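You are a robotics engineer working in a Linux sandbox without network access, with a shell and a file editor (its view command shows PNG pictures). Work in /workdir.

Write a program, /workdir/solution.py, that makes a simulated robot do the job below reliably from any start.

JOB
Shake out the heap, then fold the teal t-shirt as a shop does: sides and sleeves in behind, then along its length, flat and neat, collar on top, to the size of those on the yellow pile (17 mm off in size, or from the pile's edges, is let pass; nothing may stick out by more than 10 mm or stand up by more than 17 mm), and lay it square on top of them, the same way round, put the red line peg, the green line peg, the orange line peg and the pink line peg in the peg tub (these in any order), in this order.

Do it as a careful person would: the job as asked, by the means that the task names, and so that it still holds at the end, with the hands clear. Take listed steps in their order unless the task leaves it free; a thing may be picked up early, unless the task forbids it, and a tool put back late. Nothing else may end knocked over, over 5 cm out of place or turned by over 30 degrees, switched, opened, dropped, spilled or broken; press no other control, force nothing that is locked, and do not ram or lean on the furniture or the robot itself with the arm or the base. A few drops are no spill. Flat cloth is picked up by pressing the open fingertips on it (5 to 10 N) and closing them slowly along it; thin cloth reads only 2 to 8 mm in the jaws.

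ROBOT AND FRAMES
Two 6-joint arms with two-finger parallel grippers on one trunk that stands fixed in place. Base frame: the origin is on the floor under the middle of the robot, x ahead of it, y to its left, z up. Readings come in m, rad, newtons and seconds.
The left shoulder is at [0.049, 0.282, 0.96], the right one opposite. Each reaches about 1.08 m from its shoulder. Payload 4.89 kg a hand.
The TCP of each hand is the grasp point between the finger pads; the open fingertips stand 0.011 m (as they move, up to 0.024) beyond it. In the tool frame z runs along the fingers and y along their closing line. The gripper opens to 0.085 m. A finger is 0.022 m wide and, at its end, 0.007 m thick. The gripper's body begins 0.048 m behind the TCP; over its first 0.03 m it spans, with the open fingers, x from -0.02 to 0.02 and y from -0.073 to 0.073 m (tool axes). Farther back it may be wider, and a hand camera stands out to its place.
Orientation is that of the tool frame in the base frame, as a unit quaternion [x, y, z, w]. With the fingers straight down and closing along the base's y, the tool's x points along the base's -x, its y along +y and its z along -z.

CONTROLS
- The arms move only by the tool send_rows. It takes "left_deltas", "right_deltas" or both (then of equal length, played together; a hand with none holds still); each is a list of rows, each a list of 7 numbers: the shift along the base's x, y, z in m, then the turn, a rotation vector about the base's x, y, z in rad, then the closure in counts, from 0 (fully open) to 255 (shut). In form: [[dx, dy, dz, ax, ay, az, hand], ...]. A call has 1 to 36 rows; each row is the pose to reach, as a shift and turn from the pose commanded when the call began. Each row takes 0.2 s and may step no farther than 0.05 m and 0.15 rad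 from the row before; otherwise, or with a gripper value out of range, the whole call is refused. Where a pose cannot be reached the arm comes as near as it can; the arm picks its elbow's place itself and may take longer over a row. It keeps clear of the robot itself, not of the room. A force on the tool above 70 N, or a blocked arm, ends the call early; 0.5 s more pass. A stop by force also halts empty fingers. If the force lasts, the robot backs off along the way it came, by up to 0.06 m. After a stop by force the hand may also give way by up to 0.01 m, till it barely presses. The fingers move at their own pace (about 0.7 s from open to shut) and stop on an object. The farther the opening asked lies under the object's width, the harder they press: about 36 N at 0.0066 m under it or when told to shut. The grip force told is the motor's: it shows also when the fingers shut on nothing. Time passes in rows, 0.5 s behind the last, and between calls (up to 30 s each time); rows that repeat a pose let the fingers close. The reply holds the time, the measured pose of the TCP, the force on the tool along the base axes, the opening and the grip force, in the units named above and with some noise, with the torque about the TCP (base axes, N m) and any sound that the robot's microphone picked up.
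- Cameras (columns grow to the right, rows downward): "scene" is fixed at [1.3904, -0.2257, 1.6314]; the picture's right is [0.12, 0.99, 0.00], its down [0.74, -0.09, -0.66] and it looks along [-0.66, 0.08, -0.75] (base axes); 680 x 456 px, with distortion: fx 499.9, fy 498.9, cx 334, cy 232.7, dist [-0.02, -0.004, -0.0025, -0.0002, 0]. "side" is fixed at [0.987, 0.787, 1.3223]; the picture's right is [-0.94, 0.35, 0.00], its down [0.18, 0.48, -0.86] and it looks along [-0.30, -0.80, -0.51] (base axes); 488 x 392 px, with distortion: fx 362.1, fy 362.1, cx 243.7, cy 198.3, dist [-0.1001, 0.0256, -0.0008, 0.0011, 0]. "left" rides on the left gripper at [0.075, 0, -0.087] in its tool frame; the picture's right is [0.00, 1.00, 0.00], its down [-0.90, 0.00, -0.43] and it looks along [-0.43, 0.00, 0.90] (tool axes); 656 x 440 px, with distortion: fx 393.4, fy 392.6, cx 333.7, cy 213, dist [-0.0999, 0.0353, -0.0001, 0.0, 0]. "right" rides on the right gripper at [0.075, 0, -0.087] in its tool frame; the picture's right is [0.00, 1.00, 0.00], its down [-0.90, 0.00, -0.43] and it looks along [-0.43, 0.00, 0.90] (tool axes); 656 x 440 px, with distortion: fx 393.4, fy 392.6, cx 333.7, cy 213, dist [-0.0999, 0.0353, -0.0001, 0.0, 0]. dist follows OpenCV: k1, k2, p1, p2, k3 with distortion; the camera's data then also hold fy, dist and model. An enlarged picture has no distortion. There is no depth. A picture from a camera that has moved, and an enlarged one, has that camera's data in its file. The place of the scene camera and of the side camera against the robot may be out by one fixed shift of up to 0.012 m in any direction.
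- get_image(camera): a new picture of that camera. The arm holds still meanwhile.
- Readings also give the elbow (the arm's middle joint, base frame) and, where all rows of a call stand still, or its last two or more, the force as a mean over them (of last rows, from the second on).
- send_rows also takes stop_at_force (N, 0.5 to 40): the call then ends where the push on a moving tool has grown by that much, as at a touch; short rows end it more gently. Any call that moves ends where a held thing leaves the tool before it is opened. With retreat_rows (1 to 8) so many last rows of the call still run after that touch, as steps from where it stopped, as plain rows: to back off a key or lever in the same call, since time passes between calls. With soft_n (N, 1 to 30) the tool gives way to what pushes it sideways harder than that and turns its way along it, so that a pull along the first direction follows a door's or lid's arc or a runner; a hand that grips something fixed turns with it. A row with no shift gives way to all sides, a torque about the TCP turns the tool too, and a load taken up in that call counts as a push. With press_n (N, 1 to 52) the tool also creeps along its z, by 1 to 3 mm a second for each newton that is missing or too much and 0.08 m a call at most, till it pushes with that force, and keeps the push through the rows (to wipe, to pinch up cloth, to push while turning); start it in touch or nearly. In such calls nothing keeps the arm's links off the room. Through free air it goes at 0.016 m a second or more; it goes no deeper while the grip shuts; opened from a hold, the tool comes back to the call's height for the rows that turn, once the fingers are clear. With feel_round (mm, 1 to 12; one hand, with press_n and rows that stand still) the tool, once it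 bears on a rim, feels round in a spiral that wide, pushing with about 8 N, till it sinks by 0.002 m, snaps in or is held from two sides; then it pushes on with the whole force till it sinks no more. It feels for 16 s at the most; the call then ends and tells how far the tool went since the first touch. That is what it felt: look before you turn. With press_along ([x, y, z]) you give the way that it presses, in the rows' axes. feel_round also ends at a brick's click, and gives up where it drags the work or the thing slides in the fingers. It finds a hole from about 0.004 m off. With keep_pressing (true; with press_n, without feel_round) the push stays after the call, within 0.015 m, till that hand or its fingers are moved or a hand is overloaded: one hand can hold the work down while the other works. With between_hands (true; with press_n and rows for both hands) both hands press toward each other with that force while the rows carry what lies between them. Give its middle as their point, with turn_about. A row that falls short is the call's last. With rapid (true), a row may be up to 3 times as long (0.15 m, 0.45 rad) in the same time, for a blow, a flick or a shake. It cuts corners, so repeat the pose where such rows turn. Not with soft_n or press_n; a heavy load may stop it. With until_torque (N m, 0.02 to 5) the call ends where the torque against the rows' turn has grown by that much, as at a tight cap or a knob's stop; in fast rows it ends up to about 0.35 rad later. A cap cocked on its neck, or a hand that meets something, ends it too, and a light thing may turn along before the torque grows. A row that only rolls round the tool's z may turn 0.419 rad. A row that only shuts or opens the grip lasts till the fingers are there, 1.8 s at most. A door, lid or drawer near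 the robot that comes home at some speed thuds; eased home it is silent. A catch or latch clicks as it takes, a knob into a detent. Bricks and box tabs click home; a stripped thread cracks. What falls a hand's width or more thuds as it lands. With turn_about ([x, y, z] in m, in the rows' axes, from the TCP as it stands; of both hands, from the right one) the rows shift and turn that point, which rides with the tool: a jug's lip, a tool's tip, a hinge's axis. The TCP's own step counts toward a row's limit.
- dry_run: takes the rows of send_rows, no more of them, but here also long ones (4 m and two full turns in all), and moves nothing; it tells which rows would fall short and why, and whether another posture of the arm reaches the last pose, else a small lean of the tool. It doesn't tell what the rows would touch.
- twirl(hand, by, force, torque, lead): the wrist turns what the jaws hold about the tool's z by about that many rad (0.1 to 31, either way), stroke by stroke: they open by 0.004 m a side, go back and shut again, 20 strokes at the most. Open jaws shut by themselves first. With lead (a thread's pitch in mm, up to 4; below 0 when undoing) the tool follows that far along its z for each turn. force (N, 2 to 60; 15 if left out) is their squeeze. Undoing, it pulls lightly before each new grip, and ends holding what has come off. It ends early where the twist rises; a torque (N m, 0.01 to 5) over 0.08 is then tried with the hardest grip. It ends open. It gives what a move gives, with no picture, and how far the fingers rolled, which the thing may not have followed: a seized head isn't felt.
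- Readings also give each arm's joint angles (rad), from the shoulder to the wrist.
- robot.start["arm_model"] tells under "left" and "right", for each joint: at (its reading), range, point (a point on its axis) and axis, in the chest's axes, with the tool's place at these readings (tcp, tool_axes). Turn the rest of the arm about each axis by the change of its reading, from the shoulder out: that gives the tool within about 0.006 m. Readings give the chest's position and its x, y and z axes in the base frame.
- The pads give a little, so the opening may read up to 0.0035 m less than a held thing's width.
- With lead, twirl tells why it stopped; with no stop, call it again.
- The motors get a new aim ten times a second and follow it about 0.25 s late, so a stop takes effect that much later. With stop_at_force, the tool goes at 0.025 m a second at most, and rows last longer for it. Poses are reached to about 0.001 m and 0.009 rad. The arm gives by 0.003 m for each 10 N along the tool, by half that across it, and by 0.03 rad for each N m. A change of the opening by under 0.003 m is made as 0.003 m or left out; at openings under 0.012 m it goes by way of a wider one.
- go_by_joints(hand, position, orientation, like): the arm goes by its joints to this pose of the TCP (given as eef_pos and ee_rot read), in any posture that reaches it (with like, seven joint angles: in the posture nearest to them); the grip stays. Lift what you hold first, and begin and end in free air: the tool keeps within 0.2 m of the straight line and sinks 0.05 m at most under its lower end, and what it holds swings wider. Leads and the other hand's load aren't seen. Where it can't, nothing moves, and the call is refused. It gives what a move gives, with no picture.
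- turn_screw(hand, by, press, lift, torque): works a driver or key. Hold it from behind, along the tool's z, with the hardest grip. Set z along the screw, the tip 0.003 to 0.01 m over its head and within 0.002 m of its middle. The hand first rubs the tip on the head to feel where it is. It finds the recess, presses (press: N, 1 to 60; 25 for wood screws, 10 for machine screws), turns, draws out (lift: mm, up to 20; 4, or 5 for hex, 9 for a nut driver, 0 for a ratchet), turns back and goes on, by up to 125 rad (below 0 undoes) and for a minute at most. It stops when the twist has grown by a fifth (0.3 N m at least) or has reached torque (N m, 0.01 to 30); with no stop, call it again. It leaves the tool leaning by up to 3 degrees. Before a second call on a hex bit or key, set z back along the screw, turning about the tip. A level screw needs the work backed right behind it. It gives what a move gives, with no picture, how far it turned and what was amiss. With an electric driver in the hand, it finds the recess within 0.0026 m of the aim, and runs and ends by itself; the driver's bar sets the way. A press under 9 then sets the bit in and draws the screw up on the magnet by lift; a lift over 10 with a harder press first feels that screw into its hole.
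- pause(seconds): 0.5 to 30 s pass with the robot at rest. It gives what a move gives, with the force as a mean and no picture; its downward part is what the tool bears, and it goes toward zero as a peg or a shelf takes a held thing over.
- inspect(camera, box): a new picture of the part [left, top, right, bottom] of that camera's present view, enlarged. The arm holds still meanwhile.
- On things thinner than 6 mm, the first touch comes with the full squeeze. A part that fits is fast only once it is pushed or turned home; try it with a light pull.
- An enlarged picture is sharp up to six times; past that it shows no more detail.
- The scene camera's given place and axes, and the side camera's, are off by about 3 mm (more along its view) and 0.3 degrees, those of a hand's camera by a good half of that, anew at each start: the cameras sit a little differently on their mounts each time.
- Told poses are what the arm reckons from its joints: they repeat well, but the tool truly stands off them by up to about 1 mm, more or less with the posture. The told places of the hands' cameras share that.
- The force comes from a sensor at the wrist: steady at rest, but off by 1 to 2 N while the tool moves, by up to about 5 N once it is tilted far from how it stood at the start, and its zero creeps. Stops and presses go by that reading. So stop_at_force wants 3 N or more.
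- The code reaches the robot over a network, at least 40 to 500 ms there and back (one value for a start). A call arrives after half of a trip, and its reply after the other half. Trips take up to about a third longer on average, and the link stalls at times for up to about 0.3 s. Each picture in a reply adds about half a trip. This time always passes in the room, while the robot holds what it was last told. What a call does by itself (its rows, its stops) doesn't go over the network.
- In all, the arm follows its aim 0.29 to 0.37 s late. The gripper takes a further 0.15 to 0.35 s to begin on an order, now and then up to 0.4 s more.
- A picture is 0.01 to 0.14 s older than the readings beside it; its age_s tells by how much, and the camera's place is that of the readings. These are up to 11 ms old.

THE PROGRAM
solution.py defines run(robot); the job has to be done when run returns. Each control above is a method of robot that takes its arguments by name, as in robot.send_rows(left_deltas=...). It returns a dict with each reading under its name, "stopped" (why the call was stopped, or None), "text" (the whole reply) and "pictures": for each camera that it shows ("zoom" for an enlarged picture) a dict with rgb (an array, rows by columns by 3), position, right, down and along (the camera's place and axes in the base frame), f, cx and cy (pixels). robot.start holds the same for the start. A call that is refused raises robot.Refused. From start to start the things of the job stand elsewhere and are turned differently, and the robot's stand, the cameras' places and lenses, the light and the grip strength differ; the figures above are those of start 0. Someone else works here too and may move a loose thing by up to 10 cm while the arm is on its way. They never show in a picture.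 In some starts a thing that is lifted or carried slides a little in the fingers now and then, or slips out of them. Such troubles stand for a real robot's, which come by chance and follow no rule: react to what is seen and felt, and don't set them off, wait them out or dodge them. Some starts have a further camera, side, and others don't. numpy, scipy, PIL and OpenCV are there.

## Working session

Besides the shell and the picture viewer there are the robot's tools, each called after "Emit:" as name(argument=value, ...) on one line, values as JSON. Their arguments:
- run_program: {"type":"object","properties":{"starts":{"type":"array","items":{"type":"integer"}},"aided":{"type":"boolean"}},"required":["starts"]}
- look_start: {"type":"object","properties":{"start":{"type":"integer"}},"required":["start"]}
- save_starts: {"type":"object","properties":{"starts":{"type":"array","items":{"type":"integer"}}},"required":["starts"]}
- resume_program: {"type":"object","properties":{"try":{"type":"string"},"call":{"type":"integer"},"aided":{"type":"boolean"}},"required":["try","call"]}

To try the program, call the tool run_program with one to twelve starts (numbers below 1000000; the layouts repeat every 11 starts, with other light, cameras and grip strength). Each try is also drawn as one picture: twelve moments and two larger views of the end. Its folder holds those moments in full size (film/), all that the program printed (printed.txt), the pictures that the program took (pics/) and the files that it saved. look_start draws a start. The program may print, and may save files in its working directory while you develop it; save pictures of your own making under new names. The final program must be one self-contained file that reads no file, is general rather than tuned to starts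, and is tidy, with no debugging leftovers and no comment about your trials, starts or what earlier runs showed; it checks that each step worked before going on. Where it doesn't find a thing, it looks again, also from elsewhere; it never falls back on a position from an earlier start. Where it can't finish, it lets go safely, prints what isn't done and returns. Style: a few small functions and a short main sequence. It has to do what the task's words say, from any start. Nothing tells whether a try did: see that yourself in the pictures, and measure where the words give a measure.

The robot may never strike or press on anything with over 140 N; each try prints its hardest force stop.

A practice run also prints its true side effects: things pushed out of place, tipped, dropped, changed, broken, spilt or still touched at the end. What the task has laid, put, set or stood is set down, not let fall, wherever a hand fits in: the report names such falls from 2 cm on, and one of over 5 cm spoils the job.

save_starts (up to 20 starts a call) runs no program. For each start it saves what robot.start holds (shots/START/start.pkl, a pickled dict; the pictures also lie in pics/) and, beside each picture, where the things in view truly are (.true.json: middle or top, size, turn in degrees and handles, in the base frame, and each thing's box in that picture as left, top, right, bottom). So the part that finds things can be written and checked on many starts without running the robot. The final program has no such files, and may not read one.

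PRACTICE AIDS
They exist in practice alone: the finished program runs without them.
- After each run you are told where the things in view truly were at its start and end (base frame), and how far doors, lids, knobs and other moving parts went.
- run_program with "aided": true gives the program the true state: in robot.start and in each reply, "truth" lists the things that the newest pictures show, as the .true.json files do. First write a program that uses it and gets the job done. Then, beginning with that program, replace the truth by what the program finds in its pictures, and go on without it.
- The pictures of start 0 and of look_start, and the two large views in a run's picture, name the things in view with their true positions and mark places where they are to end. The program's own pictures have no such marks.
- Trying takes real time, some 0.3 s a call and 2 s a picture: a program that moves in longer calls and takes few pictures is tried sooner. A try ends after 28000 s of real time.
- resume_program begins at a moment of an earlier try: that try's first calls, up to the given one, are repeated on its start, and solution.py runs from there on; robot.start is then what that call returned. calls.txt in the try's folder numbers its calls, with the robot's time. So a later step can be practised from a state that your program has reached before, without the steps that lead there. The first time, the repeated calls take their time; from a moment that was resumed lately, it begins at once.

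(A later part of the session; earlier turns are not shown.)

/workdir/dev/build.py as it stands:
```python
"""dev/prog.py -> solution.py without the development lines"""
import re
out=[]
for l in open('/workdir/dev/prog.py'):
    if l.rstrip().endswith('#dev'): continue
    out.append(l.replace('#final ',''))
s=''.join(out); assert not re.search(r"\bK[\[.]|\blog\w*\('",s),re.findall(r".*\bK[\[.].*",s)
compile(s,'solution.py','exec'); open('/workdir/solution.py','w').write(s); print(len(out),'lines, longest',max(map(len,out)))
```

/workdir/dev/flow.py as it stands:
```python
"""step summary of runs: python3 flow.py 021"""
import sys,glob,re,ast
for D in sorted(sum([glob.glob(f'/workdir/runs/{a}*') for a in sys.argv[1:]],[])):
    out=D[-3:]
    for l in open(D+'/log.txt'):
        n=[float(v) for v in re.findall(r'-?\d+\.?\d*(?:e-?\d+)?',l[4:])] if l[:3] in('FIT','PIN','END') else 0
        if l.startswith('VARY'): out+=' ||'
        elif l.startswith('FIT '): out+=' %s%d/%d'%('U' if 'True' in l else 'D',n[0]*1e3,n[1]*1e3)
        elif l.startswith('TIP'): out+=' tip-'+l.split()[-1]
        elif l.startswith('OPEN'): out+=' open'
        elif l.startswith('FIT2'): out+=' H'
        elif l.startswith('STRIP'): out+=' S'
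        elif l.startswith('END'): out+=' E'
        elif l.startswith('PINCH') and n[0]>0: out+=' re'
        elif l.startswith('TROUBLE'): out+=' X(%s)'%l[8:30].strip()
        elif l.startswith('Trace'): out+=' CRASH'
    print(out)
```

Emit:
run_program(starts=[815,818,819,826,829,830,837,840,841,848,851,852], aided=true)

```text
start 815: the program ran to its end; ended at 320 s after 144 calls; force stops 0; side effects: none; picture: runs/027_start815/film.png
truly, at the start (base frame, m): teal t-shirt middle [1.018, -0.317, 0.772], its own corners (two of the hem, then the upper outer ends) [[1.038, -0.394, 0.741], [1.016, -0.324, 0.741], [1.105, -0.249, 0.741], [0.954, -0.386, 0.741]], the middle of its top edge [1.024, -0.23, 0.745], 20% lying open; red line peg middle [0.79, 0.49, 0.756], turned -10.0 degrees; tub top [0.905, 0.45, 0.752], turned -90.0 degrees; green line peg middle [0.744, 0.275, 0.748], turned 145.0 degrees; orange line peg middle [0.727, 0.538, 0.754], turned 42.0 degrees; pink line peg middle [0.728, 0.41, 0.756], turned -15.0 degrees; folded yellow t-shirt middle [0.746, -0.199, 0.771], turned -87.0 degrees; folded yellow t-shirt middle [0.752, -0.204, 0.75], turned -89.0 degrees; cream laundry board middle [0.83, 0.45, 0.744], turned -90.0 degrees
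truly, at the end (base frame, m): teal t-shirt middle [0.764, 0.126, 0.747], its own corners (two of the hem, then the upper outer ends) [[0.807, 0.309, 0.742], [0.599, 0.281, 0.747], [0.58, -0.038, 0.754], [1.021, 0.124, 0.753]], the middle of its top edge [0.837, -0.05, 0.745], 82% lying open; red line peg middle [0.79, 0.49, 0.756], turned -10.0 degrees; tub top [0.905, 0.45, 0.752], turned -90.0 degrees; green line peg middle [0.598, 0.464, 0.748], turned 90.0 degrees; orange line peg middle [0.727, 0.538, 0.754], turned 42.0 degrees; pink line peg middle [0.728, 0.41, 0.756], turned -15.0 degrees

start 818: the program ran to its end; ended at 330 s after 144 calls; force stops 0; side effects: none; picture: runs/027_start818/film.png
truly, at the start (base frame, m): teal t-shirt middle [0.982, -0.281, 0.772], its own corners (two of the hem, then the upper outer ends) [[1.006, -0.357, 0.741], [0.98, -0.289, 0.741], [1.065, -0.209, 0.741], [0.921, -0.354, 0.741]], the middle of its top edge [0.983, -0.195, 0.745], 20% lying open; red line peg middle [0.779, 0.445, 0.756], turned -127.0 degrees; tub top [0.853, 0.556, 0.75], turned 173.0 degrees; green line peg middle [0.795, 0.302, 0.748], turned 169.0 degrees; orange line peg middle [0.676, 0.499, 0.753], turned 161.0 degrees; pink line peg middle [0.698, 0.407, 0.756], turned 13.0 degrees; folded yellow t-shirt middle [0.7, -0.21, 0.771], turned -86.0 degrees; folded yellow t-shirt middle [0.707, -0.215, 0.75], turned -89.0 degrees; cream laundry board middle [0.83, 0.45, 0.744], turned -90.0 degrees
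truly, at the end (base frame, m): teal t-shirt middle [0.771, 0.125, 0.744], its own corners (two of the hem, then the upper outer ends) [[0.851, 0.362, 0.742], [0.593, 0.268, 0.742], [0.576, -0.045, 0.752], [1.027, 0.091, 0.754]], the middle of its top edge [0.833, -0.054, 0.742], 92% lying open; red line peg middle [0.779, 0.445, 0.756], turned -127.0 degrees; tub top [0.853, 0.556, 0.75], turned 173.0 degrees; green line peg middle [0.594, 0.574, 0.748], turned 91.0 degrees; orange line peg middle [0.676, 0.499, 0.753], turned 161.0 degrees; pink line peg middle [0.698, 0.407, 0.756], turned 13.0 degrees

start 819: the program ran to its end; ended at 378 s after 156 calls; force stops 0; side effects: none; picture: runs/027_start819/film.png
truly, at the start (base frame, m): teal t-shirt middle [0.988, -0.285, 0.772], its own corners (two of the hem, then the upper outer ends) [[0.991, -0.364, 0.741], [0.984, -0.292, 0.741], [1.087, -0.237, 0.741], [0.91, -0.339, 0.741]], the middle of its top edge [1.011, -0.201, 0.745], 21% lying open; red line peg middle [0.743, 0.583, 0.748], turned 4.0 degrees; tub top [0.862, 0.557, 0.75], turned -92.0 degrees; green line peg middle [0.79, 0.41, 0.756], turned 10.0 degrees; orange line peg middle [0.693, 0.575, 0.748], turned -176.0 degrees; pink line peg middle [0.707, 0.431, 0.756], turned -145.0 degrees; folded yellow t-shirt middle [0.699, -0.179, 0.771], turned -96.0 degrees; folded yellow t-shirt middle [0.704, -0.186, 0.75], turned -99.0 degrees
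truly, at the end (base frame, m): teal t-shirt middle [0.773, 0.156, 0.744], its own corners (two of the hem, then the upper outer ends) [[0.854, 0.394, 0.762], [0.579, 0.32, 0.742], [0.577, -0.015, 0.753], [1.028, 0.125, 0.752]], the middle of its top edge [0.834, -0.03, 0.742], 94% lying open; red line peg middle [0.743, 0.583, 0.748], turned 4.0 degrees; tub top [0.862, 0.557, 0.75], turned -92.0 degrees; green line peg middle [0.598, 0.494, 0.748], turned 87.0 degrees; orange line peg middle [0.693, 0.575, 0.748], turned -176.0 degrees; pink line peg middle [0.602, 0.612, 0.748], turned -88.0 degrees

start 826: the program ran to its end; ended at 308 s after 144 calls; force stops 0; side effects: none; picture: runs/027_start826/film.png
truly, at the start (base frame, m): teal t-shirt middle [1.018, -0.317, 0.772], its own corners (two of the hem, then the upper outer ends) [[1.038, -0.394, 0.741], [1.016, -0.324, 0.741], [1.105, -0.249, 0.741], [0.954, -0.386, 0.741]], the middle of its top edge [1.024, -0.23, 0.745], 20% lying open; red line peg middle [0.79, 0.49, 0.756], turned -10.0 degrees; tub top [0.905, 0.45, 0.752], turned -90.0 degrees; green line peg middle [0.744, 0.275, 0.748], turned 145.0 degrees; orange line peg middle [0.727, 0.538, 0.754], turned 42.0 degrees; pink line peg middle [0.728, 0.41, 0.756], turned -15.0 degrees; folded yellow t-shirt middle [0.746, -0.199, 0.771], turned -87.0 degrees; folded yellow t-shirt middle [0.752, -0.204, 0.75], turned -89.0 degrees; cream laundry board middle [0.83, 0.45, 0.744], turned -90.0 degrees
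truly, at the end (base frame, m): teal t-shirt middle [0.772, 0.121, 0.745], its own corners (two of the hem, then the upper outer ends) [[0.826, 0.332, 0.742], [0.58, 0.281, 0.742], [0.577, -0.04, 0.752], [1.019, 0.099, 0.76]], the middle of its top edge [0.835, -0.06, 0.742], 88% lying open; red line peg middle [0.79, 0.49, 0.756], turned -10.0 degrees; tub top [0.905, 0.45, 0.752], turned -90.0 degrees; green line peg middle [0.598, 0.463, 0.748], turned 89.0 degrees; orange line peg middle [0.727, 0.538, 0.754], turned 42.0 degrees; pink line peg middle [0.728, 0.41, 0.756], turned -15.0 degrees

start 829: the program ran to its end; ended at 338 s after 146 calls; force stops 0; side effects: none; picture: runs/027_start829/film.png
truly, at the start (base frame, m): teal t-shirt middle [0.982, -0.281, 0.772], its own corners (two of the hem, then the upper outer ends) [[1.006, -0.357, 0.741], [0.98, -0.289, 0.741], [1.065, -0.209, 0.741], [0.921, -0.354, 0.741]], the middle of its top edge [0.983, -0.195, 0.745], 20% lying open; red line peg middle [0.779, 0.445, 0.756], turned -127.0 degrees; tub top [0.853, 0.556, 0.75], turned 173.0 degrees; green line peg middle [0.795, 0.302, 0.748], turned 169.0 degrees; orange line peg middle [0.676, 0.499, 0.753], turned 161.0 degrees; pink line peg middle [0.698, 0.407, 0.756], turned 13.0 degrees; folded yellow t-shirt middle [0.7, -0.21, 0.771], turned -86.0 degrees
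truly, at the end (base frame, m): teal t-shirt middle [0.778, 0.112, 0.744], its own corners (two of the hem, then the upper outer ends) [[0.845, 0.346, 0.75], [0.586, 0.277, 0.741], [0.578, -0.049, 0.751], [1.037, 0.08, 0.75]], the middle of its top edge [0.835, -0.075, 0.742], 92% lying open; red line peg middle [0.779, 0.445, 0.756], turned -127.0 degrees; tub top [0.853, 0.556, 0.75], turned 173.0 degrees; green line peg middle [0.6, 0.576, 0.748], turned 88.0 degrees; orange line peg middle [0.676, 0.499, 0.753], turned 161.0 degrees; pink line peg middle [0.698, 0.407, 0.756], turned 13.0 degrees

start 830: the program ran to its end; ended at 437 s after 186 calls; force stops 0; side effects: none; picture: runs/027_start830/film.png
truly, at the start (base frame, m): teal t-shirt middle [0.988, -0.285, 0.772], its own corners (two of the hem, then the upper outer ends) [[0.991, -0.364, 0.741], [0.984, -0.292, 0.741], [1.087, -0.237, 0.741], [0.91, -0.339, 0.741]], the middle of its top edge [1.011, -0.201, 0.745], 21% lying open; red line peg middle [0.743, 0.583, 0.748], turned 4.0 degrees; tub top [0.862, 0.557, 0.75], turned -92.0 degrees; green line peg middle [0.79, 0.41, 0.756], turned 10.0 degrees; orange line peg middle [0.693, 0.575, 0.748], turned -176.0 degrees; pink line peg middle [0.707, 0.431, 0.756], turned -145.0 degrees; folded yellow t-shirt middle [0.699, -0.179, 0.771], turned -96.0 degrees; folded yellow t-shirt middle [0.704, -0.186, 0.75], turned -99.0 degrees; cream laundry board middle [0.83, 0.45, 0.744], turned -90.0 degrees; peg tub middle [0.862, 0.559, 0.768], turned -92.0 degrees
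truly, at the end (base frame, m): teal t-shirt middle [0.808, 0.107, 0.747], its own corners (two of the hem, then the upper outer ends) [[0.711, 0.154, 0.743], [0.8, 0.371, 0.755], [0.587, 0.106, 0.748], [0.938, -0.036, 0.745]], the middle of its top edge [0.78, -0.071, 0.743], 64% lying open; red line peg middle [0.743, 0.583, 0.748], turned 4.0 degrees; tub top [0.862, 0.557, 0.75], turned -92.0 degrees; green line peg middle [0.593, 0.497, 0.748], turned 94.0 degrees; orange line peg middle [0.693, 0.575, 0.748], turned -176.0 degrees; pink line peg middle [0.599, 0.61, 0.748], turned -88.0 degrees
FAIL SystemError('enough looks')

start 837: the program ran to its end; ended at 284 s after 135 calls; force stops 0; side effects: none; picture: runs/027_start837/film.png
truly, at the start (base frame, m): teal t-shirt middle [1.018, -0.317, 0.772], its own corners (two of the hem, then the upper outer ends) [[1.038, -0.394, 0.741], [1.016, -0.324, 0.741], [1.105, -0.249, 0.741], [0.954, -0.386, 0.741]], the middle of its top edge [1.024, -0.23, 0.745], 20% lying open; red line peg middle [0.79, 0.49, 0.756], turned -10.0 degrees; tub top [0.905, 0.45, 0.752], turned -90.0 degrees; green line peg middle [0.744, 0.275, 0.748], turned 145.0 degrees; orange line peg middle [0.727, 0.538, 0.754], turned 42.0 degrees; pink line peg middle [0.728, 0.41, 0.756], turned -15.0 degrees; folded yellow t-shirt middle [0.746, -0.199, 0.771], turned -87.0 degrees; folded yellow t-shirt middle [0.752, -0.204, 0.75], turned -89.0 degrees
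truly, at the end (base frame, m): teal t-shirt middle [0.777, 0.119, 0.744], its own corners (two of the hem, then the upper outer ends) [[0.872, 0.355, 0.749], [0.581, 0.301, 0.742], [0.58, -0.045, 0.749], [1.035, 0.079, 0.747]], the middle of its top edge [0.83, -0.068, 0.742], 94% lying open; red line peg middle [0.79, 0.49, 0.756], turned -10.0 degrees; tub top [0.905, 0.45, 0.752], turned -90.0 degrees; green line peg middle [0.6, 0.466, 0.748], turned 92.0 degrees; orange line peg middle [0.727, 0.538, 0.754], turned 42.0 degrees; pink line peg middle [0.728, 0.41, 0.756], turned -15.0 degrees

start 840: the program ran to its end; ended at 203 s after 95 calls; force stops 0; side effects: none; picture: runs/027_start840/film.png
truly, at the start (base frame, m): teal t-shirt middle [0.982, -0.281, 0.772], its own corners (two of the hem, then the upper outer ends) [[1.006, -0.357, 0.741], [0.98, -0.289, 0.741], [1.065, -0.209, 0.741], [0.921, -0.354, 0.741]], the middle of its top edge [0.983, -0.195, 0.745], 20% lying open; red line peg middle [0.779, 0.445, 0.756], turned -127.0 degrees; tub top [0.853, 0.556, 0.75], turned 173.0 degrees; green line peg middle [0.795, 0.302, 0.748], turned 169.0 degrees; orange line peg middle [0.676, 0.499, 0.753], turned 161.0 degrees; pink line peg middle [0.698, 0.407, 0.756], turned 13.0 degrees; folded yellow t-shirt middle [0.7, -0.21, 0.771], turned -86.0 degrees; folded yellow t-shirt middle [0.707, -0.215, 0.75], turned -89.0 degrees; cream laundry board middle [0.83, 0.45, 0.744], turned -90.0 degrees
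truly, at the end (base frame, m): teal t-shirt middle [0.78, 0.124, 0.745], its own corners (two of the hem, then the upper outer ends) [[0.827, 0.28, 0.742], [0.585, 0.282, 0.742], [0.578, -0.042, 0.744], [1.043, 0.091, 0.748]], the middle of its top edge [0.832, -0.059, 0.742], 91% lying open; red line peg middle [0.779, 0.445, 0.756], turned -127.0 degrees; tub top [0.853, 0.556, 0.75], turned 173.0 degrees; green line peg middle [0.601, 0.575, 0.748], turned 86.0 degrees; orange line peg middle [0.676, 0.499, 0.753], turned 161.0 degrees; pink line peg middle [0.698, 0.407, 0.756], turned 13.0 degrees

start 841: the program ran to its end; ended at 238 s after 120 calls; force stops 0; side effects: none; picture: runs/027_start841/film.png
truly, at the start (base frame, m): teal t-shirt middle [0.988, -0.285, 0.772], its own corners (two of the hem, then the upper outer ends) [[0.991, -0.364, 0.741], [0.984, -0.292, 0.741], [1.087, -0.237, 0.741], [0.91, -0.339, 0.741]], the middle of its top edge [1.011, -0.201, 0.745], 21% lying open; red line peg middle [0.743, 0.583, 0.748], turned 4.0 degrees; tub top [0.862, 0.557, 0.75], turned -92.0 degrees; green line peg middle [0.79, 0.41, 0.756], turned 10.0 degrees; orange line peg middle [0.693, 0.575, 0.748], turned -176.0 degrees; pink line peg middle [0.707, 0.431, 0.756], turned -145.0 degrees; folded yellow t-shirt middle [0.699, -0.179, 0.771], turned -96.0 degrees; folded yellow t-shirt middle [0.704, -0.186, 0.75], turned -99.0 degrees; cream laundry board middle [0.83, 0.45, 0.744], turned -90.0 degrees; peg tub middle [0.862, 0.559, 0.768], turned -92.0 degrees
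truly, at the end (base frame, m): teal t-shirt middle [0.772, 0.15, 0.745], its own corners (two of the hem, then the upper outer ends) [[0.826, 0.357, 0.751], [0.6, 0.328, 0.742], [0.588, -0.024, 0.757], [1.02, 0.146, 0.757]], the middle of its top edge [0.833, -0.034, 0.742], 88% lying open; red line peg middle [0.743, 0.583, 0.748], turned 4.0 degrees; tub top [0.863, 0.556, 0.75], turned -91.0 degrees; green line peg middle [0.6, 0.495, 0.748], turned 94.0 degrees; orange line peg middle [0.693, 0.575, 0.748], turned -176.0 degrees; pink line peg middle [0.605, 0.612, 0.748], turned -89.0 degrees

start 848: the program ran to its end; ended at 49 s after 33 calls; force stops 0; side effects: none; picture: runs/027_start848/film.png
truly, at the start (base frame, m): teal t-shirt middle [1.018, -0.317, 0.772], its own corners (two of the hem, then the upper outer ends) [[1.038, -0.394, 0.741], [1.016, -0.324, 0.741], [1.105, -0.249, 0.741], [0.954, -0.386, 0.741]], the middle of its top edge [1.024, -0.23, 0.745], 20% lying open; red line peg middle [0.79, 0.49, 0.756], turned -10.0 degrees; tub top [0.905, 0.45, 0.752], turned -90.0 degrees; green line peg middle [0.744, 0.275, 0.748], turned 145.0 degrees; orange line peg middle [0.727, 0.538, 0.754], turned 42.0 degrees; pink line peg middle [0.728, 0.41, 0.756], turned -15.0 degrees; folded yellow t-shirt middle [0.746, -0.199, 0.771], turned -87.0 degrees; folded yellow t-shirt middle [0.752, -0.204, 0.75], turned -89.0 degrees; cream laundry board middle [0.83, 0.45, 0.744], turned -90.0 degrees; peg tub middle [0.905, 0.45, 0.77], turned -90.0 degrees
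truly, at the end (base frame, m): teal t-shirt middle [1.018, -0.317, 0.772], its own corners (two of the hem, then the upper outer ends) [[1.038, -0.394, 0.741], [1.016, -0.324, 0.741], [1.105, -0.249, 0.741], [0.954, -0.386, 0.741]], the middle of its top edge [1.024, -0.23, 0.745], 20% lying open; red line peg middle [0.79, 0.49, 0.756], turned -10.0 degrees; tub top [0.905, 0.45, 0.752], turned -90.0 degrees; green line peg middle [0.602, 0.464, 0.748], turned 89.0 degrees; orange line peg middle [0.727, 0.538, 0.754], turned 42.0 degrees; pink line peg middle [0.728, 0.41, 0.756], turned -15.0 degrees; folded yellow t-shirt middle [0.746, -0.199, 0.771], turned -87.0 degrees; folded yellow t-shirt middle [0.752, -0.204, 0.75], turned -89.0 degrees
Folding: a hand fell short

start 851: the program ran to its end; ended at 275 s after 121 calls; force stops 0; side effects: none; picture: runs/027_start851/film.png
truly, at the start (base frame, m): teal t-shirt middle [0.982, -0.281, 0.772], its own corners (two of the hem, then the upper outer ends) [[1.006, -0.357, 0.741], [0.98, -0.289, 0.741], [1.065, -0.209, 0.741], [0.921, -0.354, 0.741]], the middle of its top edge [0.983, -0.195, 0.745], 20% lying open; red line peg middle [0.779, 0.445, 0.756], turned -127.0 degrees; tub top [0.853, 0.556, 0.75], turned 173.0 degrees; green line peg middle [0.795, 0.302, 0.748], turned 169.0 degrees; orange line peg middle [0.676, 0.499, 0.753], turned 161.0 degrees; pink line peg middle [0.698, 0.407, 0.756], turned 13.0 degrees; folded yellow t-shirt middle [0.7, -0.21, 0.771], turned -86.0 degrees; cream laundry board middle [0.83, 0.45, 0.744], turned -90.0 degrees; peg tub middle [0.853, 0.558, 0.768], turned 173.0 degrees; folded yellow t-shirt middle [0.707, -0.215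, 0.75], turned -89.0 degrees
truly, at the end (base frame, m): teal t-shirt middle [0.769, 0.119, 0.744], its own corners (two of the hem, then the upper outer ends) [[0.848, 0.361, 0.753], [0.575, 0.293, 0.742], [0.574, -0.053, 0.75], [1.036, 0.089, 0.748]], the middle of its top edge [0.832, -0.07, 0.742], 95% lying open; red line peg middle [0.779, 0.445, 0.756], turned -127.0 degrees; tub top [0.853, 0.556, 0.75], turned 173.0 degrees; green line peg middle [0.601, 0.577, 0.748], turned 90.0 degrees; orange line peg middle [0.676, 0.499, 0.753], turned 161.0 degrees; pink line peg middle [0.698, 0.407, 0.756], turned 13.0 degrees

start 852: the program ran to its end; ended at 260 s after 111 calls; force stops 0; side effects: none; picture: runs/027_start852/film.png
truly, at the start (base frame, m): teal t-shirt middle [0.988, -0.285, 0.772], its own corners (two of the hem, then the upper outer ends) [[0.991, -0.364, 0.741], [0.984, -0.292, 0.741], [1.087, -0.237, 0.741], [0.91, -0.339, 0.741]], the middle of its top edge [1.011, -0.201, 0.745], 21% lying open; red line peg middle [0.743, 0.583, 0.748], turned 4.0 degrees; tub top [0.862, 0.557, 0.75], turned -92.0 degrees; green line peg middle [0.79, 0.41, 0.756], turned 10.0 degrees; orange line peg middle [0.693, 0.575, 0.748], turned -176.0 degrees; pink line peg middle [0.707, 0.431, 0.756], turned -145.0 degrees; folded yellow t-shirt middle [0.699, -0.179, 0.771], turned -96.0 degrees; folded yellow t-shirt middle [0.704, -0.186, 0.75], turned -99.0 degrees; cream laundry board middle [0.83, 0.45, 0.744], turned -90.0 degrees
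truly, at the end (base frame, m): teal t-shirt middle [0.774, 0.154, 0.748], its own corners (two of the hem, then the upper outer ends) [[0.792, 0.361, 0.748], [0.608, 0.304, 0.742], [0.581, 0.007, 0.748], [1.022, 0.155, 0.752]], the middle of its top edge [0.832, -0.021, 0.742], 83% lying open; red line peg middle [0.743, 0.583, 0.748], turned 4.0 degrees; tub top [0.862, 0.557, 0.75], turned -92.0 degrees; green line peg middle [0.596, 0.495, 0.748], turned 89.0 degrees; orange line peg middle [0.693, 0.575, 0.748], turned -176.0 degrees; pink line peg middle [0.6, 0.613, 0.748], turned -87.0 degrees
```

```bash
cd /workdir; sed -i "s/        elif l.startswith('OPEN')/        elif l.startswith('OVER'): out+=' over'\n        elif l.startswith('OPEN')/" dev/flow.py; python3 dev/flow.py 027 | cut -c1-200; rm -f v/a.png; RES=0.0038 python3 dev/surv.py FIT 1,2,3,4,5,6,7 12 '027_start*'; grep -E '^(TIP|OVER|UNR)' runs/027_start848/log.txt
```

```text
815 || D23/16 tip-f U10/4 U3/2 tip-s over U12/2 U4/3 tip-s over U11/2 U5/3
818 || D23/16 tip-f U9/3 U5/3 tip-s over U11/3 U6/4 tip-s over U10/3 U5/3
819 || D23/16 tip-f U7/2 U4/3 tip-s over U10/3 U4/3 tip-s over U10/2 U4/2
826 || D23/16 tip-f U7/3 U5/2 tip-s over U10/2 U4/2 tip-s over U12/3 U4/2
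829 || D23/16 tip-f U9/3 U4/3 tip-s over U11/2 U5/2 tip-s over U12/3 U4/2
830 || D23/16 tip-f U7/3 U6/3 tip-s over U11/3 U5/2 tip-s over U13/5 U4/2 tip-s over U11/2 CRASH
837 || D23/16 tip-s U16/10 tip-c D8/3 U9/5 U9/4 tip-s over U11/3 U5/3
840 || D23/16 tip-s U16/10 tip-c D11/4 U6/5 U5/3
841 || D23/16 tip-s U20/11 tip-c D18/9 tip-f U6/5 U4/3
848 || D23/16 tip-s X(a hand fell short)
851 || D23/16 tip-s D20/12 tip-c U18/13 tip-f U12/7 tip-s U7/2 U6/3
852 || D23/16 tip-s U16/11 tip-c D7/2 U7/4 U6/2
TIP (array([ 1.05914153, -0.34939495]), 0) None s
UNREACH 0.09
UNREACH 0.033
UNREACH move 0.024
```

View /workdir/v/a.png

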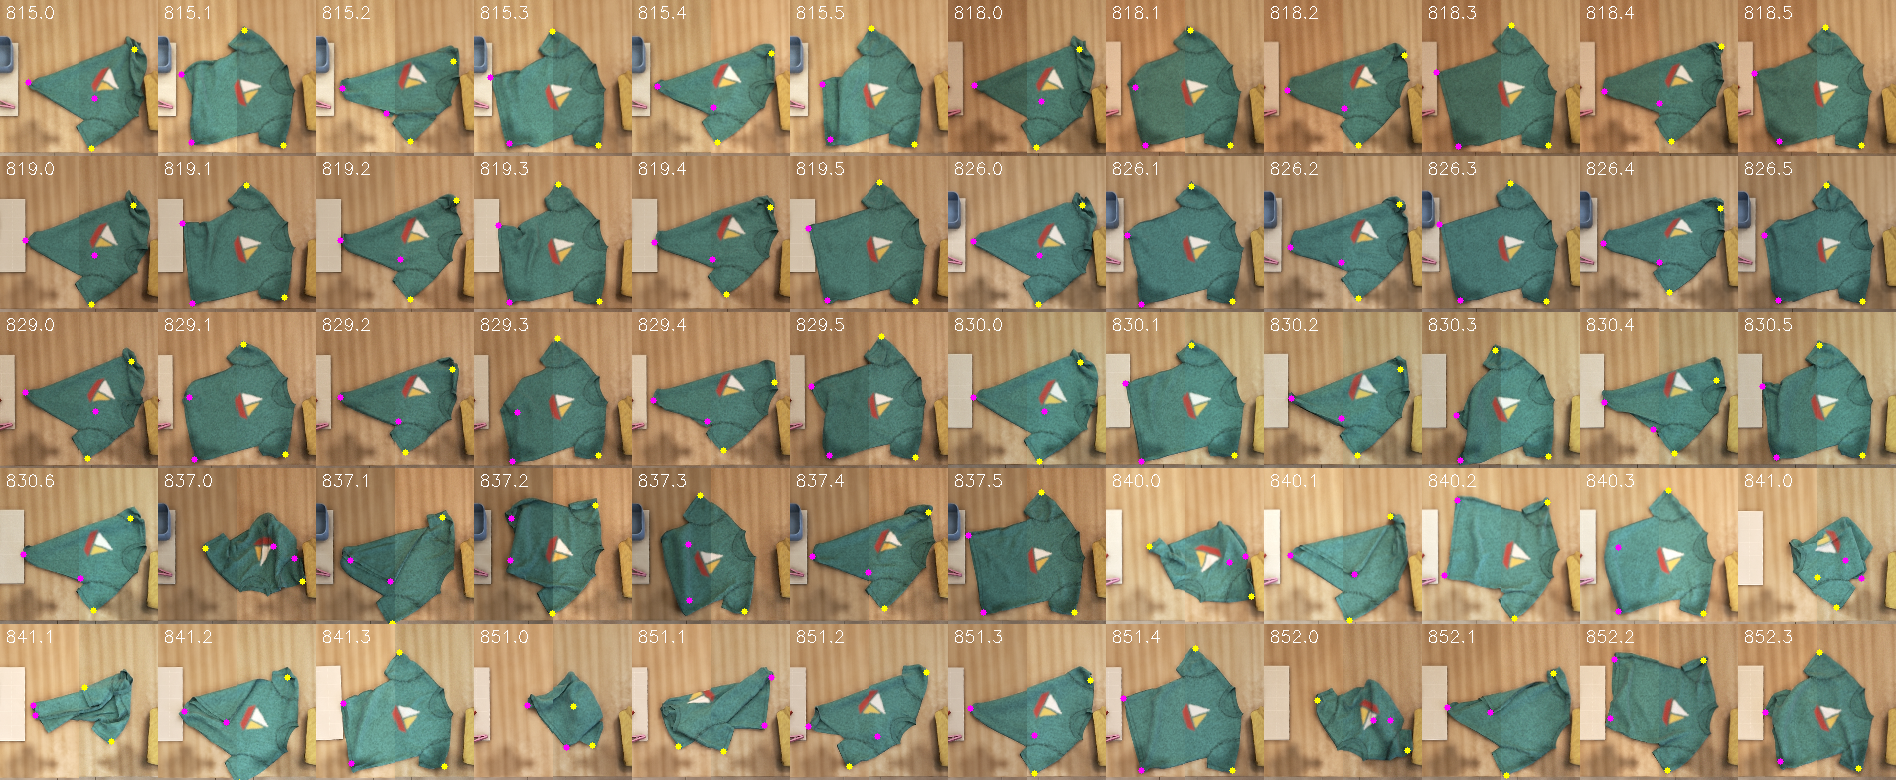

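```bash
cd /workdir && python3 dev/build.py && wc -l solution.py && sed -n 1,380p solution.py
```

```text
1079 lines, longest 121
1079 solution.py
"""Shake out the teal t-shirt, fold it onto the yellow pile, then put the line pegs in the tub.

Angles are in degrees. A pose is [x, y, z, yaw, roll, tilt, opening], taken at the closed
fingertips. A spot is a wish for a pose, [x, y, z, yaw, lean along x, lean along y, opening], with z
the height of the lowest finger corner. A way is a dict that gives each moving hand a pose or spot.
"""
import itertools

import cv2
import numpy as np
from scipy.spatial import cKDTree
from scipy.spatial.distance import cdist
from scipy.spatial.transform import Rotation

SIDE = {"left": 1, "right": -1}
TABLE = 0.74
PILE_TOP = TABLE + 0.042
FOLDED = np.array([0.189, 0.229])  # width and length of a folded shirt
STRIP = 0.182  # between the two side folds; the layers spread the shirt to FOLDED
SHIRT_TIME = 1500  # seconds after which no new go at the shirt is begun
PEGS = ("red", "green", "orange", "pink")
OPEN = 0.085
TIP = 0.024  # from the TCP to the closed fingertips
UP = np.array([0.0, 0.0, 1.0])
DOWN = Rotation.from_quat([0, 1, 0, 0])
LEANS = np.array(list(itertools.product(range(-66, 67, 11), repeat=2)), float)


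class Trouble(Exception):
    """A step did not work."""


# ---------------------------------------------------------------- geometry

def bearing(v):
    return np.degrees(np.arctan2(v[1], v[0]))


def toward(angle):
    return np.array([np.cos(np.radians(angle)), np.sin(np.radians(angle))])


def unit(v):
    return v / np.linalg.norm(v, axis=-1, keepdims=True)


def wrap(angle, period=360):
    return (angle + period / 2) % period - period / 2


def spot(xy, z, yaw=0, lean=(0, 0), opening=0.0):
    return np.array([xy[0], xy[1], z, yaw, *lean, opening], float)


def shifted(q, by=(0, 0, 0), opening=None):
    return np.r_[q[:3] + by, q[3:6], q[6] if opening is None else opening]


def pair(xy, z, span, facing=0, yaw=90, lean=0, inward=0, opening=0.0):
    """Both hands abreast of the direction `facing`, leaning that way and toward each other."""
    across = toward(facing + 90)
    return {h: spot(xy + s * across * span / 2, z, facing + yaw,
                    lean * toward(facing) - s * inward * across, opening) for h, s in SIDE.items()}


def rotation(q):
    return Rotation.from_euler("ZXY", q[..., 3:6] * [1, 1, -1], degrees=True) * DOWN


def tcp(q):
    return q[..., :3] - TIP * rotation(q).as_matrix()[..., 2]


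def overhang(q):
    """How far the lowest finger corner lies under the pose's point."""
    x, y, z = rotation(q).as_matrix()[..., 2, :].T
    return 0.013 * (q[..., 6] / OPEN) ** 2.7 * z + abs(y) * (q[..., 6] / 2 + 0.004) + abs(x) * 0.011


# ---------------------------------------------------------------- reach and clearance

def arm_base(hand):
    return np.array([0.06, 0.42 * SIDE[hand], 0.96])


def easy_yaw(hand, xy):
    """The yaw that puts the last joint in the middle of its range."""
    return bearing(xy[:2] - arm_base(hand)[:2]) + 8 * SIDE[hand]


def arm(hand, q):
    """For each pose: balls (x, y, z, radius) that cover the arm, and a strain, over 0 if out of reach."""
    q, s, base = np.atleast_2d(q), SIDE[hand], arm_base(hand)
    x, y, z = rotation(q).as_matrix().transpose(2, 0, 1)
    grasp = q[:, :3] - TIP * z
    wrist3 = grasp - 0.2417 * z
    w = (wrist3 - base).T
    pan = np.arctan2(w[1], w[0]) + s * np.arcsin(0.128 / np.maximum(0.13, np.hypot(w[0], w[1])))
    out = np.c_[np.cos(pan), np.sin(pan), 0 * pan]
    normal = np.cross(UP, out)
    link = unit(np.cross(z, normal))
    wrist2 = wrist3 - 0.0997 * link
    wrist1 = wrist2 - ((wrist2 - base) * normal).sum(1, keepdims=True) * normal
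    far = np.linalg.norm(wrist1 - base, axis=1, keepdims=True)
    rise = np.arcsin((wrist1 - base)[:, 2:] / far)
    rise += np.arccos(np.minimum(1, (0.425 ** 2 + far ** 2 - 0.392 ** 2) / (0.85 * far)))
    elbow = base + 0.425 * (np.cos(rise) * out + np.sin(rise) * UP)
    parts = [(base - s * 0.138 * normal, elbow - s * 0.138 * normal, 0.06, 4), (elbow, wrist1, 0.052, 8),
             (wrist1, wrist2, 0.052, 3), (wrist2, wrist3 + 0.02 * link, 0.052, 3),
             (wrist3 - 0.03 * z, grasp - 0.1 * z, 0.048, 5),
             (grasp - 0.07 * z + 0.045 * y, grasp - 0.07 * z - 0.045 * y, 0.024, 4),
             (grasp - 0.09 * z, grasp - 0.095 * z + 0.075 * x, 0.027, 3)]
    balls = np.hstack([np.dstack([np.linspace(a, b, n, axis=1), np.full((len(q), n), radius)])
                       for a, b, radius, n in parts])
    twist = (x * link).sum(1) - np.cos(np.radians(14))
    low = TABLE + 0.008 - (balls[:, -12:, 2] - balls[:, -12:, 3]).min(1)
    return balls, np.max([far[:, 0] - 0.803, twist, low], axis=0)


def gaps(left, right):
    """Least distance between each posture of the left arm and each of the right."""
    a, b = left.reshape(-1, 4), right.reshape(-1, 4)
    free = cdist(a[:, :3], b[:, :3]) - a[:, 3:] - b[:, 3]
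    return free.reshape(*left.shape[:2], *right.shape[:2]).min((1, 3))


def choices(hand, wish):
    """The best poses for a spot, with their costs and balls. Open fingers come down level."""
    q = np.tile(wish, (len(LEANS), 1))
    q[:, 4:6] = LEANS
    if wish[6] > 0 and wish[2] < TABLE + 0.075:
        q = q[q[:, 4] == 0]
    q[:, 2] += overhang(q)
    balls, strain = arm(hand, q)
    off = abs(q[:, 4:6] - [wish[4:6] @ toward(wish[3] + 90), wish[4:6] @ toward(wish[3])])
    cost = off ** 1.5 @ [1, 4] + (strain > 0) * (1e3 + 1e5 * strain)
    best = np.argsort(cost)[:24]
    return q[best], cost[best], balls[best]


def tracks(hand, ways, now, either_way):
    """Choices along the ways for one hand; an empty hand may take its fingers either way round."""
    if hand not in ways[0]:
        return [(0, [(now[None], np.zeros(1), arm(hand, now)[0])] * len(ways))]
    spots = np.array([way[hand] for way in ways])
    twist = spots[:, 3] - [easy_yaw(hand, s) for s in spots]
    turns = [t for t in range(-540, 541, 180) if either_way and abs(twist + t).max() < 166]
    return [(2 * abs(twist + t).mean() + abs(spots[0, 3] + t - now[3]),
             [choices(hand, s + t * np.eye(7)[3]) for s in spots])
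            for t in turns or [180 * round((now[3] - spots[0, 3]) / 180)]]


def plan(ways, now, either_way=False):
    """Poses for ways of spots: each hand leans as near its wish as reach and the other arm allow."""
    plans = []
    for (left_cost, lefts), (right_cost, rights) in itertools.product(
            *[tracks(h, ways, now[h], either_way) for h in SIDE]):
        total, trail = np.array([[left_cost + right_cost]]), []
        before = [now[h][None] for h in SIDE]
        for left, right in zip(lefts, rights):
            weight = 0.15 if trail or not either_way else 0
            a, b = [weight * cdist(p[:, 4:6], c[0][:, 4:6]) ** 2 for p, c in zip(before, (left, right))]
            steps = total[:, :, None, None] + a[:, None, :, None] + b[None, :, None, :]
            steps = steps.reshape(total.size, len(left[0]), len(right[0]))
            trail.append((left[0], right[0], steps.argmin(0), total.shape))
            crowding = 4e4 * np.maximum(0, 0.026 - gaps(left[2], right[2]))
            total, before = steps.min(0) + left[1][:, None] + right[1] + crowding, (left[0], right[0])
        pick, poses = np.unravel_index(total.argmin(), total.shape), []
        for *both, came, shape in reversed(trail):
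            poses.insert(0, {h: q[k] for h, q, k in zip(SIDE, both, pick) if h in ways[0]})
            pick = np.unravel_index(came[pick], shape)
        plans.append((total.min(), poses))
    return min(plans, key=lambda p: p[0])[1]


# ---------------------------------------------------------------- moving

def between(start, end, step):
    """The fewest even rows that take each hand from start to end."""
    for n in itertools.count(1):
        rows = {h: np.linspace(start[h], end[h], n + 1) for h in start}
        if all(np.linalg.norm(np.diff(tcp(q), axis=0), axis=1).max() < step
               and (rotation(q[1:]) * rotation(q[:-1]).inv()).magnitude().max() < 0.14
               for q in rows.values()):
            return [{h: rows[h][i] for h in start} for i in range(1, n + 1)]


class Bot:
    """The two arms, driven in poses."""

    def __init__(self, robot):
        self.robot, self.reading, self.wood = robot, robot.start, {}
        self.opening = {h: min(OPEN, robot.start[h + "_width"]) for h in SIDE}

    def pose(self, hand):
        turn = Rotation.from_quat(self.reading[hand + "_ee_rot"])
        tips = self.reading[hand + "_eef_pos"] + TIP * turn.as_matrix()[:, 2]
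        yaw, roll, tilt = (turn * DOWN.inv()).as_euler("ZXY", degrees=True)
        easy = easy_yaw(hand, tips)
        return np.r_[tips, easy + wrap(yaw - easy), roll, -tilt, self.opening[hand]]

    def poses(self):
        return {h: self.pose(h) for h in SIDE}

    def width(self, hand):
        return self.reading[hand + "_width"]

    def holds(self, hand):
        return self.opening[hand] == 0 and self.width(hand) > 0.0005

    def send(self, rows, **options):
        """One call that plays these ways, a row each. Tells why it stopped, if it did."""
        deltas = {}
        for h in rows[0]:
            now, q = self.pose(h), np.array([row[h] for row in rows])
            turn = (rotation(q) * rotation(now).inv()).as_rotvec()
            deltas[h + "_deltas"] = np.c_[tcp(q) - tcp(now), turn, np.round(255 * (1 - q[:, 6] / OPEN))].tolist()
        try:
            self.reading = self.robot.send_rows(**deltas, **options)
        except self.robot.Refused as refusal:
            raise Trouble(f"a move was refused: {refusal}")
        self.opening.update({h: q[6] for h, q in rows[-1].items()})
        return self.reading["stopped"]

    def move(self, *ways, step=0.046):
        """Go through ways of poses; a hand that a way leaves out keeps its pose."""
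        now = self.poses()
        rows = [{h: now[h] for h in SIDE if any(h in way for way in ways)}]
        for way in ways:
            rows += between(rows[-1], {**rows[-1], **way}, step)
        clear = [gaps(*[arm(h, row.get(h, now[h]))[0] for h in SIDE])[0, 0] for row in rows]
        if min(clear) < min(-0.01, clear[0] - 0.003):
            raise Trouble("the arms would meet")
        for part in np.array_split(rows[1:], int(np.ceil((len(rows) - 1) / 36))):
            stopped = self.send(part)
            if stopped:
                raise Trouble(stopped)
        if any(np.linalg.norm(self.pose(h)[:3] - q[:3]) > 0.03 for h, q in rows[-1].items()):
            raise Trouble("a hand fell short")

    def carry(self, *ways, either_way=False, step=0.046):
        """Go through ways of spots."""
        self.move(*plan(ways, self.poses(), either_way), step=step)

    def nudge(self, hands, by=(0, 0, 0), opening=None):
        self.move({h: shifted(self.pose(h), by, opening) for h in hands})

    def feel_down(self, hand, floor, force=4):
        """Sink till the hand, or what it holds, touches something. Tells the height reached."""
        q = self.pose(hand)
        rows = between({hand: q}, {hand: shifted(q, UP * (floor + overhang(q) - q[2]))}, 0.01)
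        self.send(rows, stop_at_force=force)
        return self.pose(hand)[2] - overhang(self.pose(hand))

    def slide_fingers(self, hands, opening, force):
        """Press the fingertips down and slide them to this opening, with a slight rub."""
        now = self.poses()
        rows = [{h: shifted(now[h], np.r_[rub * toward(now[h][3]), 0], now[h][6] + (opening - now[h][6]) * i / 4)
                 for h in hands} for i, rub in enumerate(0.0013 * np.array([0, -1, 1, -1, 1]))]
        self.send(rows, press_n=force, press_along=[0, 0, -1])

    def shake(self, hands, by):
        now = self.poses()
        rows = [{h: shifted(now[h], k * np.array(by)) for h in hands} for k in (-1, -1, 0, 0) * 3]
        if self.send(rows, rapid=True):
            raise Trouble("the shirt left the hand in the shake")

    def picture(self, camera):
        """A new picture, with the tint that the table had in this camera's first one."""
        picture = self.robot.get_image(camera=camera)["pictures"][camera]
        if camera not in self.wood:
            self.wood[camera] = usual(tints(picture, TABLE), WOOD, 0.7)
        return {**picture, "wood": self.wood[camera]}


# ---------------------------------------------------------------- seeing

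CELL = 0.002
GRID = np.dstack(np.meshgrid(np.arange(0.53, 1.25, CELL), np.arange(-0.8, 0.8, CELL), indexing="ij"))
# A tint is log(red / green) + 1j * log(blue / green); all but WOOD are taken against the table's own.
WOOD = 0.24 - 0.36j
TINTS = {"wood": 0, "cream": -0.1 + 0.26j, "grey": -0.2 + 0.33j, "blue": -0.36 + 0.5j, "teal": -0.62 + 0.2j,
         "yellow": 0.02 - 0.33j, "red": 0.75 + 0.18j, "green": -0.62 - 0.2j, "orange": 0.3 - 0.19j,
         "pink": 0.28 + 0.5j}


def laid_out(picture, z):
    """The picture as it would lie on the level z, cell by cell of GRID."""
    rays = np.dstack([GRID, np.full(GRID.shape[:2], z)]) - picture["position"]
    depth = np.maximum(rays @ picture["along"], 1e-3)
    x, y = rays @ picture["right"] / depth, rays @ picture["down"] / depth
    k1, k2, p1, p2, k3 = picture.get("dist", np.zeros(5))
    r2 = np.minimum(x * x + y * y, 2)
    radial = 1 + k1 * r2 + k2 * r2 ** 2 + k3 * r2 ** 3
    u = picture["cx"] + picture["f"] * (x * radial + 2 * p1 * x * y + p2 * (r2 + 2 * x * x))
    v = picture["cy"] + picture.get("fy", picture["f"]) * (y * radial + p1 * (r2 + 2 * y * y) + 2 * p2 * x * y)
    return cv2.remap(np.float32(picture["rgb"]), np.float32(u), np.float32(v), cv2.INTER_LINEAR)


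def tints(picture, z):
    """The tint of each cell; not a number where it is dark or out of view."""
    red, green, blue = np.log(cv2.GaussianBlur(laid_out(picture, z), (0, 0), 0.7) + 8).transpose(2, 0, 1)
    return np.where(red + green + blue > 7.5, red - green + 1j * (blue - green), np.nan)


def usual(tint, guess, within):
    """The median of those tints on the table that are near a guess."""
    near = np.append(tint[(abs(tint - guess) < within) & (GRID[..., 0] > 0.58)], guess)
    return np.median(near.real) + 1j * np.median(near.imag)


def colours(picture, z):
    """For each cell, the index of the nearest of TINTS."""
    tint = tints(picture, z)
    tint = np.nan_to_num(tint - usual(tint, picture["wood"], 0.15))
    return np.argmin([abs(tint - t) for t in TINTS.values()], axis=0)


def grain(picture, z):
    """The fine light and dark of a picture, laid out on the level z."""
    shade = np.log(laid_out(picture, z).sum(2) + 20)
    return cv2.GaussianBlur(shade, (0, 0), 0.6) - cv2.GaussianBlur(shade, (0, 0), 2)


def heights(pictures, levels):
    """For each cell, the level at which two pictures show the same grain."""
    matches = []
    for z in levels:
        a, b = [g / np.sqrt(cv2.GaussianBlur(g * g, (0, 0), 2) + 1e-5) for g in (grain(p, z) for p in pictures)]
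        matches.append(cv2.GaussianBlur(a * b, (0, 0), 4))
    return cv2.medianBlur(np.float32(levels[np.argmax(matches, axis=0)]), 5)


def cells(view, colour):
    return np.uint8(view == list(TINTS).index(colour))


def outlines(mask, bridge=1):
    """Outlines of the patches in a mask, as points on the table, the largest first."""
    mask = cv2.morphologyEx(cv2.medianBlur(mask, 3), cv2.MORPH_CLOSE, np.ones((bridge, bridge), np.uint8))
    found = sorted(cv2.findContours(mask, cv2.RETR_EXTERNAL, cv2.CHAIN_APPROX_NONE)[0], key=cv2.contourArea)
    return [GRID[c[:, 0, 1], c[:, 0, 0]] for c in reversed(found)]


def filled(outline):
    corners = np.int32(np.round((outline - GRID[0, 0]) / CELL)[:, ::-1])
    return cv2.fillPoly(np.zeros(GRID.shape[:2], np.uint8), [corners], 1)


def covered(outline):
    return filled(cv2.convexHull(np.float32(outline))[:, 0])


def middle(outline):
    return GRID[filled(outline) > 0].mean(0)


def area(outline):
    return cv2.contourArea(np.float32(outline))


def box(outline):
    """Centre, bearing of the long sides, and (width, length) of the tightest rectangle."""
    centre, size, angle = cv2.minAreaRect(np.float32(outline))
    return np.array(centre), wrap(angle + 90 * (size[1] > size[0]), 180), np.sort(size)


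def find(view, colour, least=0.005):
    """The outline of the largest patch of a colour, or None if it covers less than `least` square metres."""
    found = outlines(cells(view, colour), bridge=3)
    return found[0] if found and area(found[0]) > least else None


def find_peg(view, colour):
    """The outline of a peg, or None. The shirt's print is left out, and the orange blur around red."""
    mask, shirt = cells(view, colour), find(view, "teal")
    if colour == "orange":
        mask &= 1 - cv2.dilate(cv2.medianBlur(cells(view, "red"), 3), np.ones((7, 7), np.uint8))
    if shirt is not None:
        mask &= 1 - cv2.dilate(covered(shirt), np.ones((7, 7), np.uint8))
```

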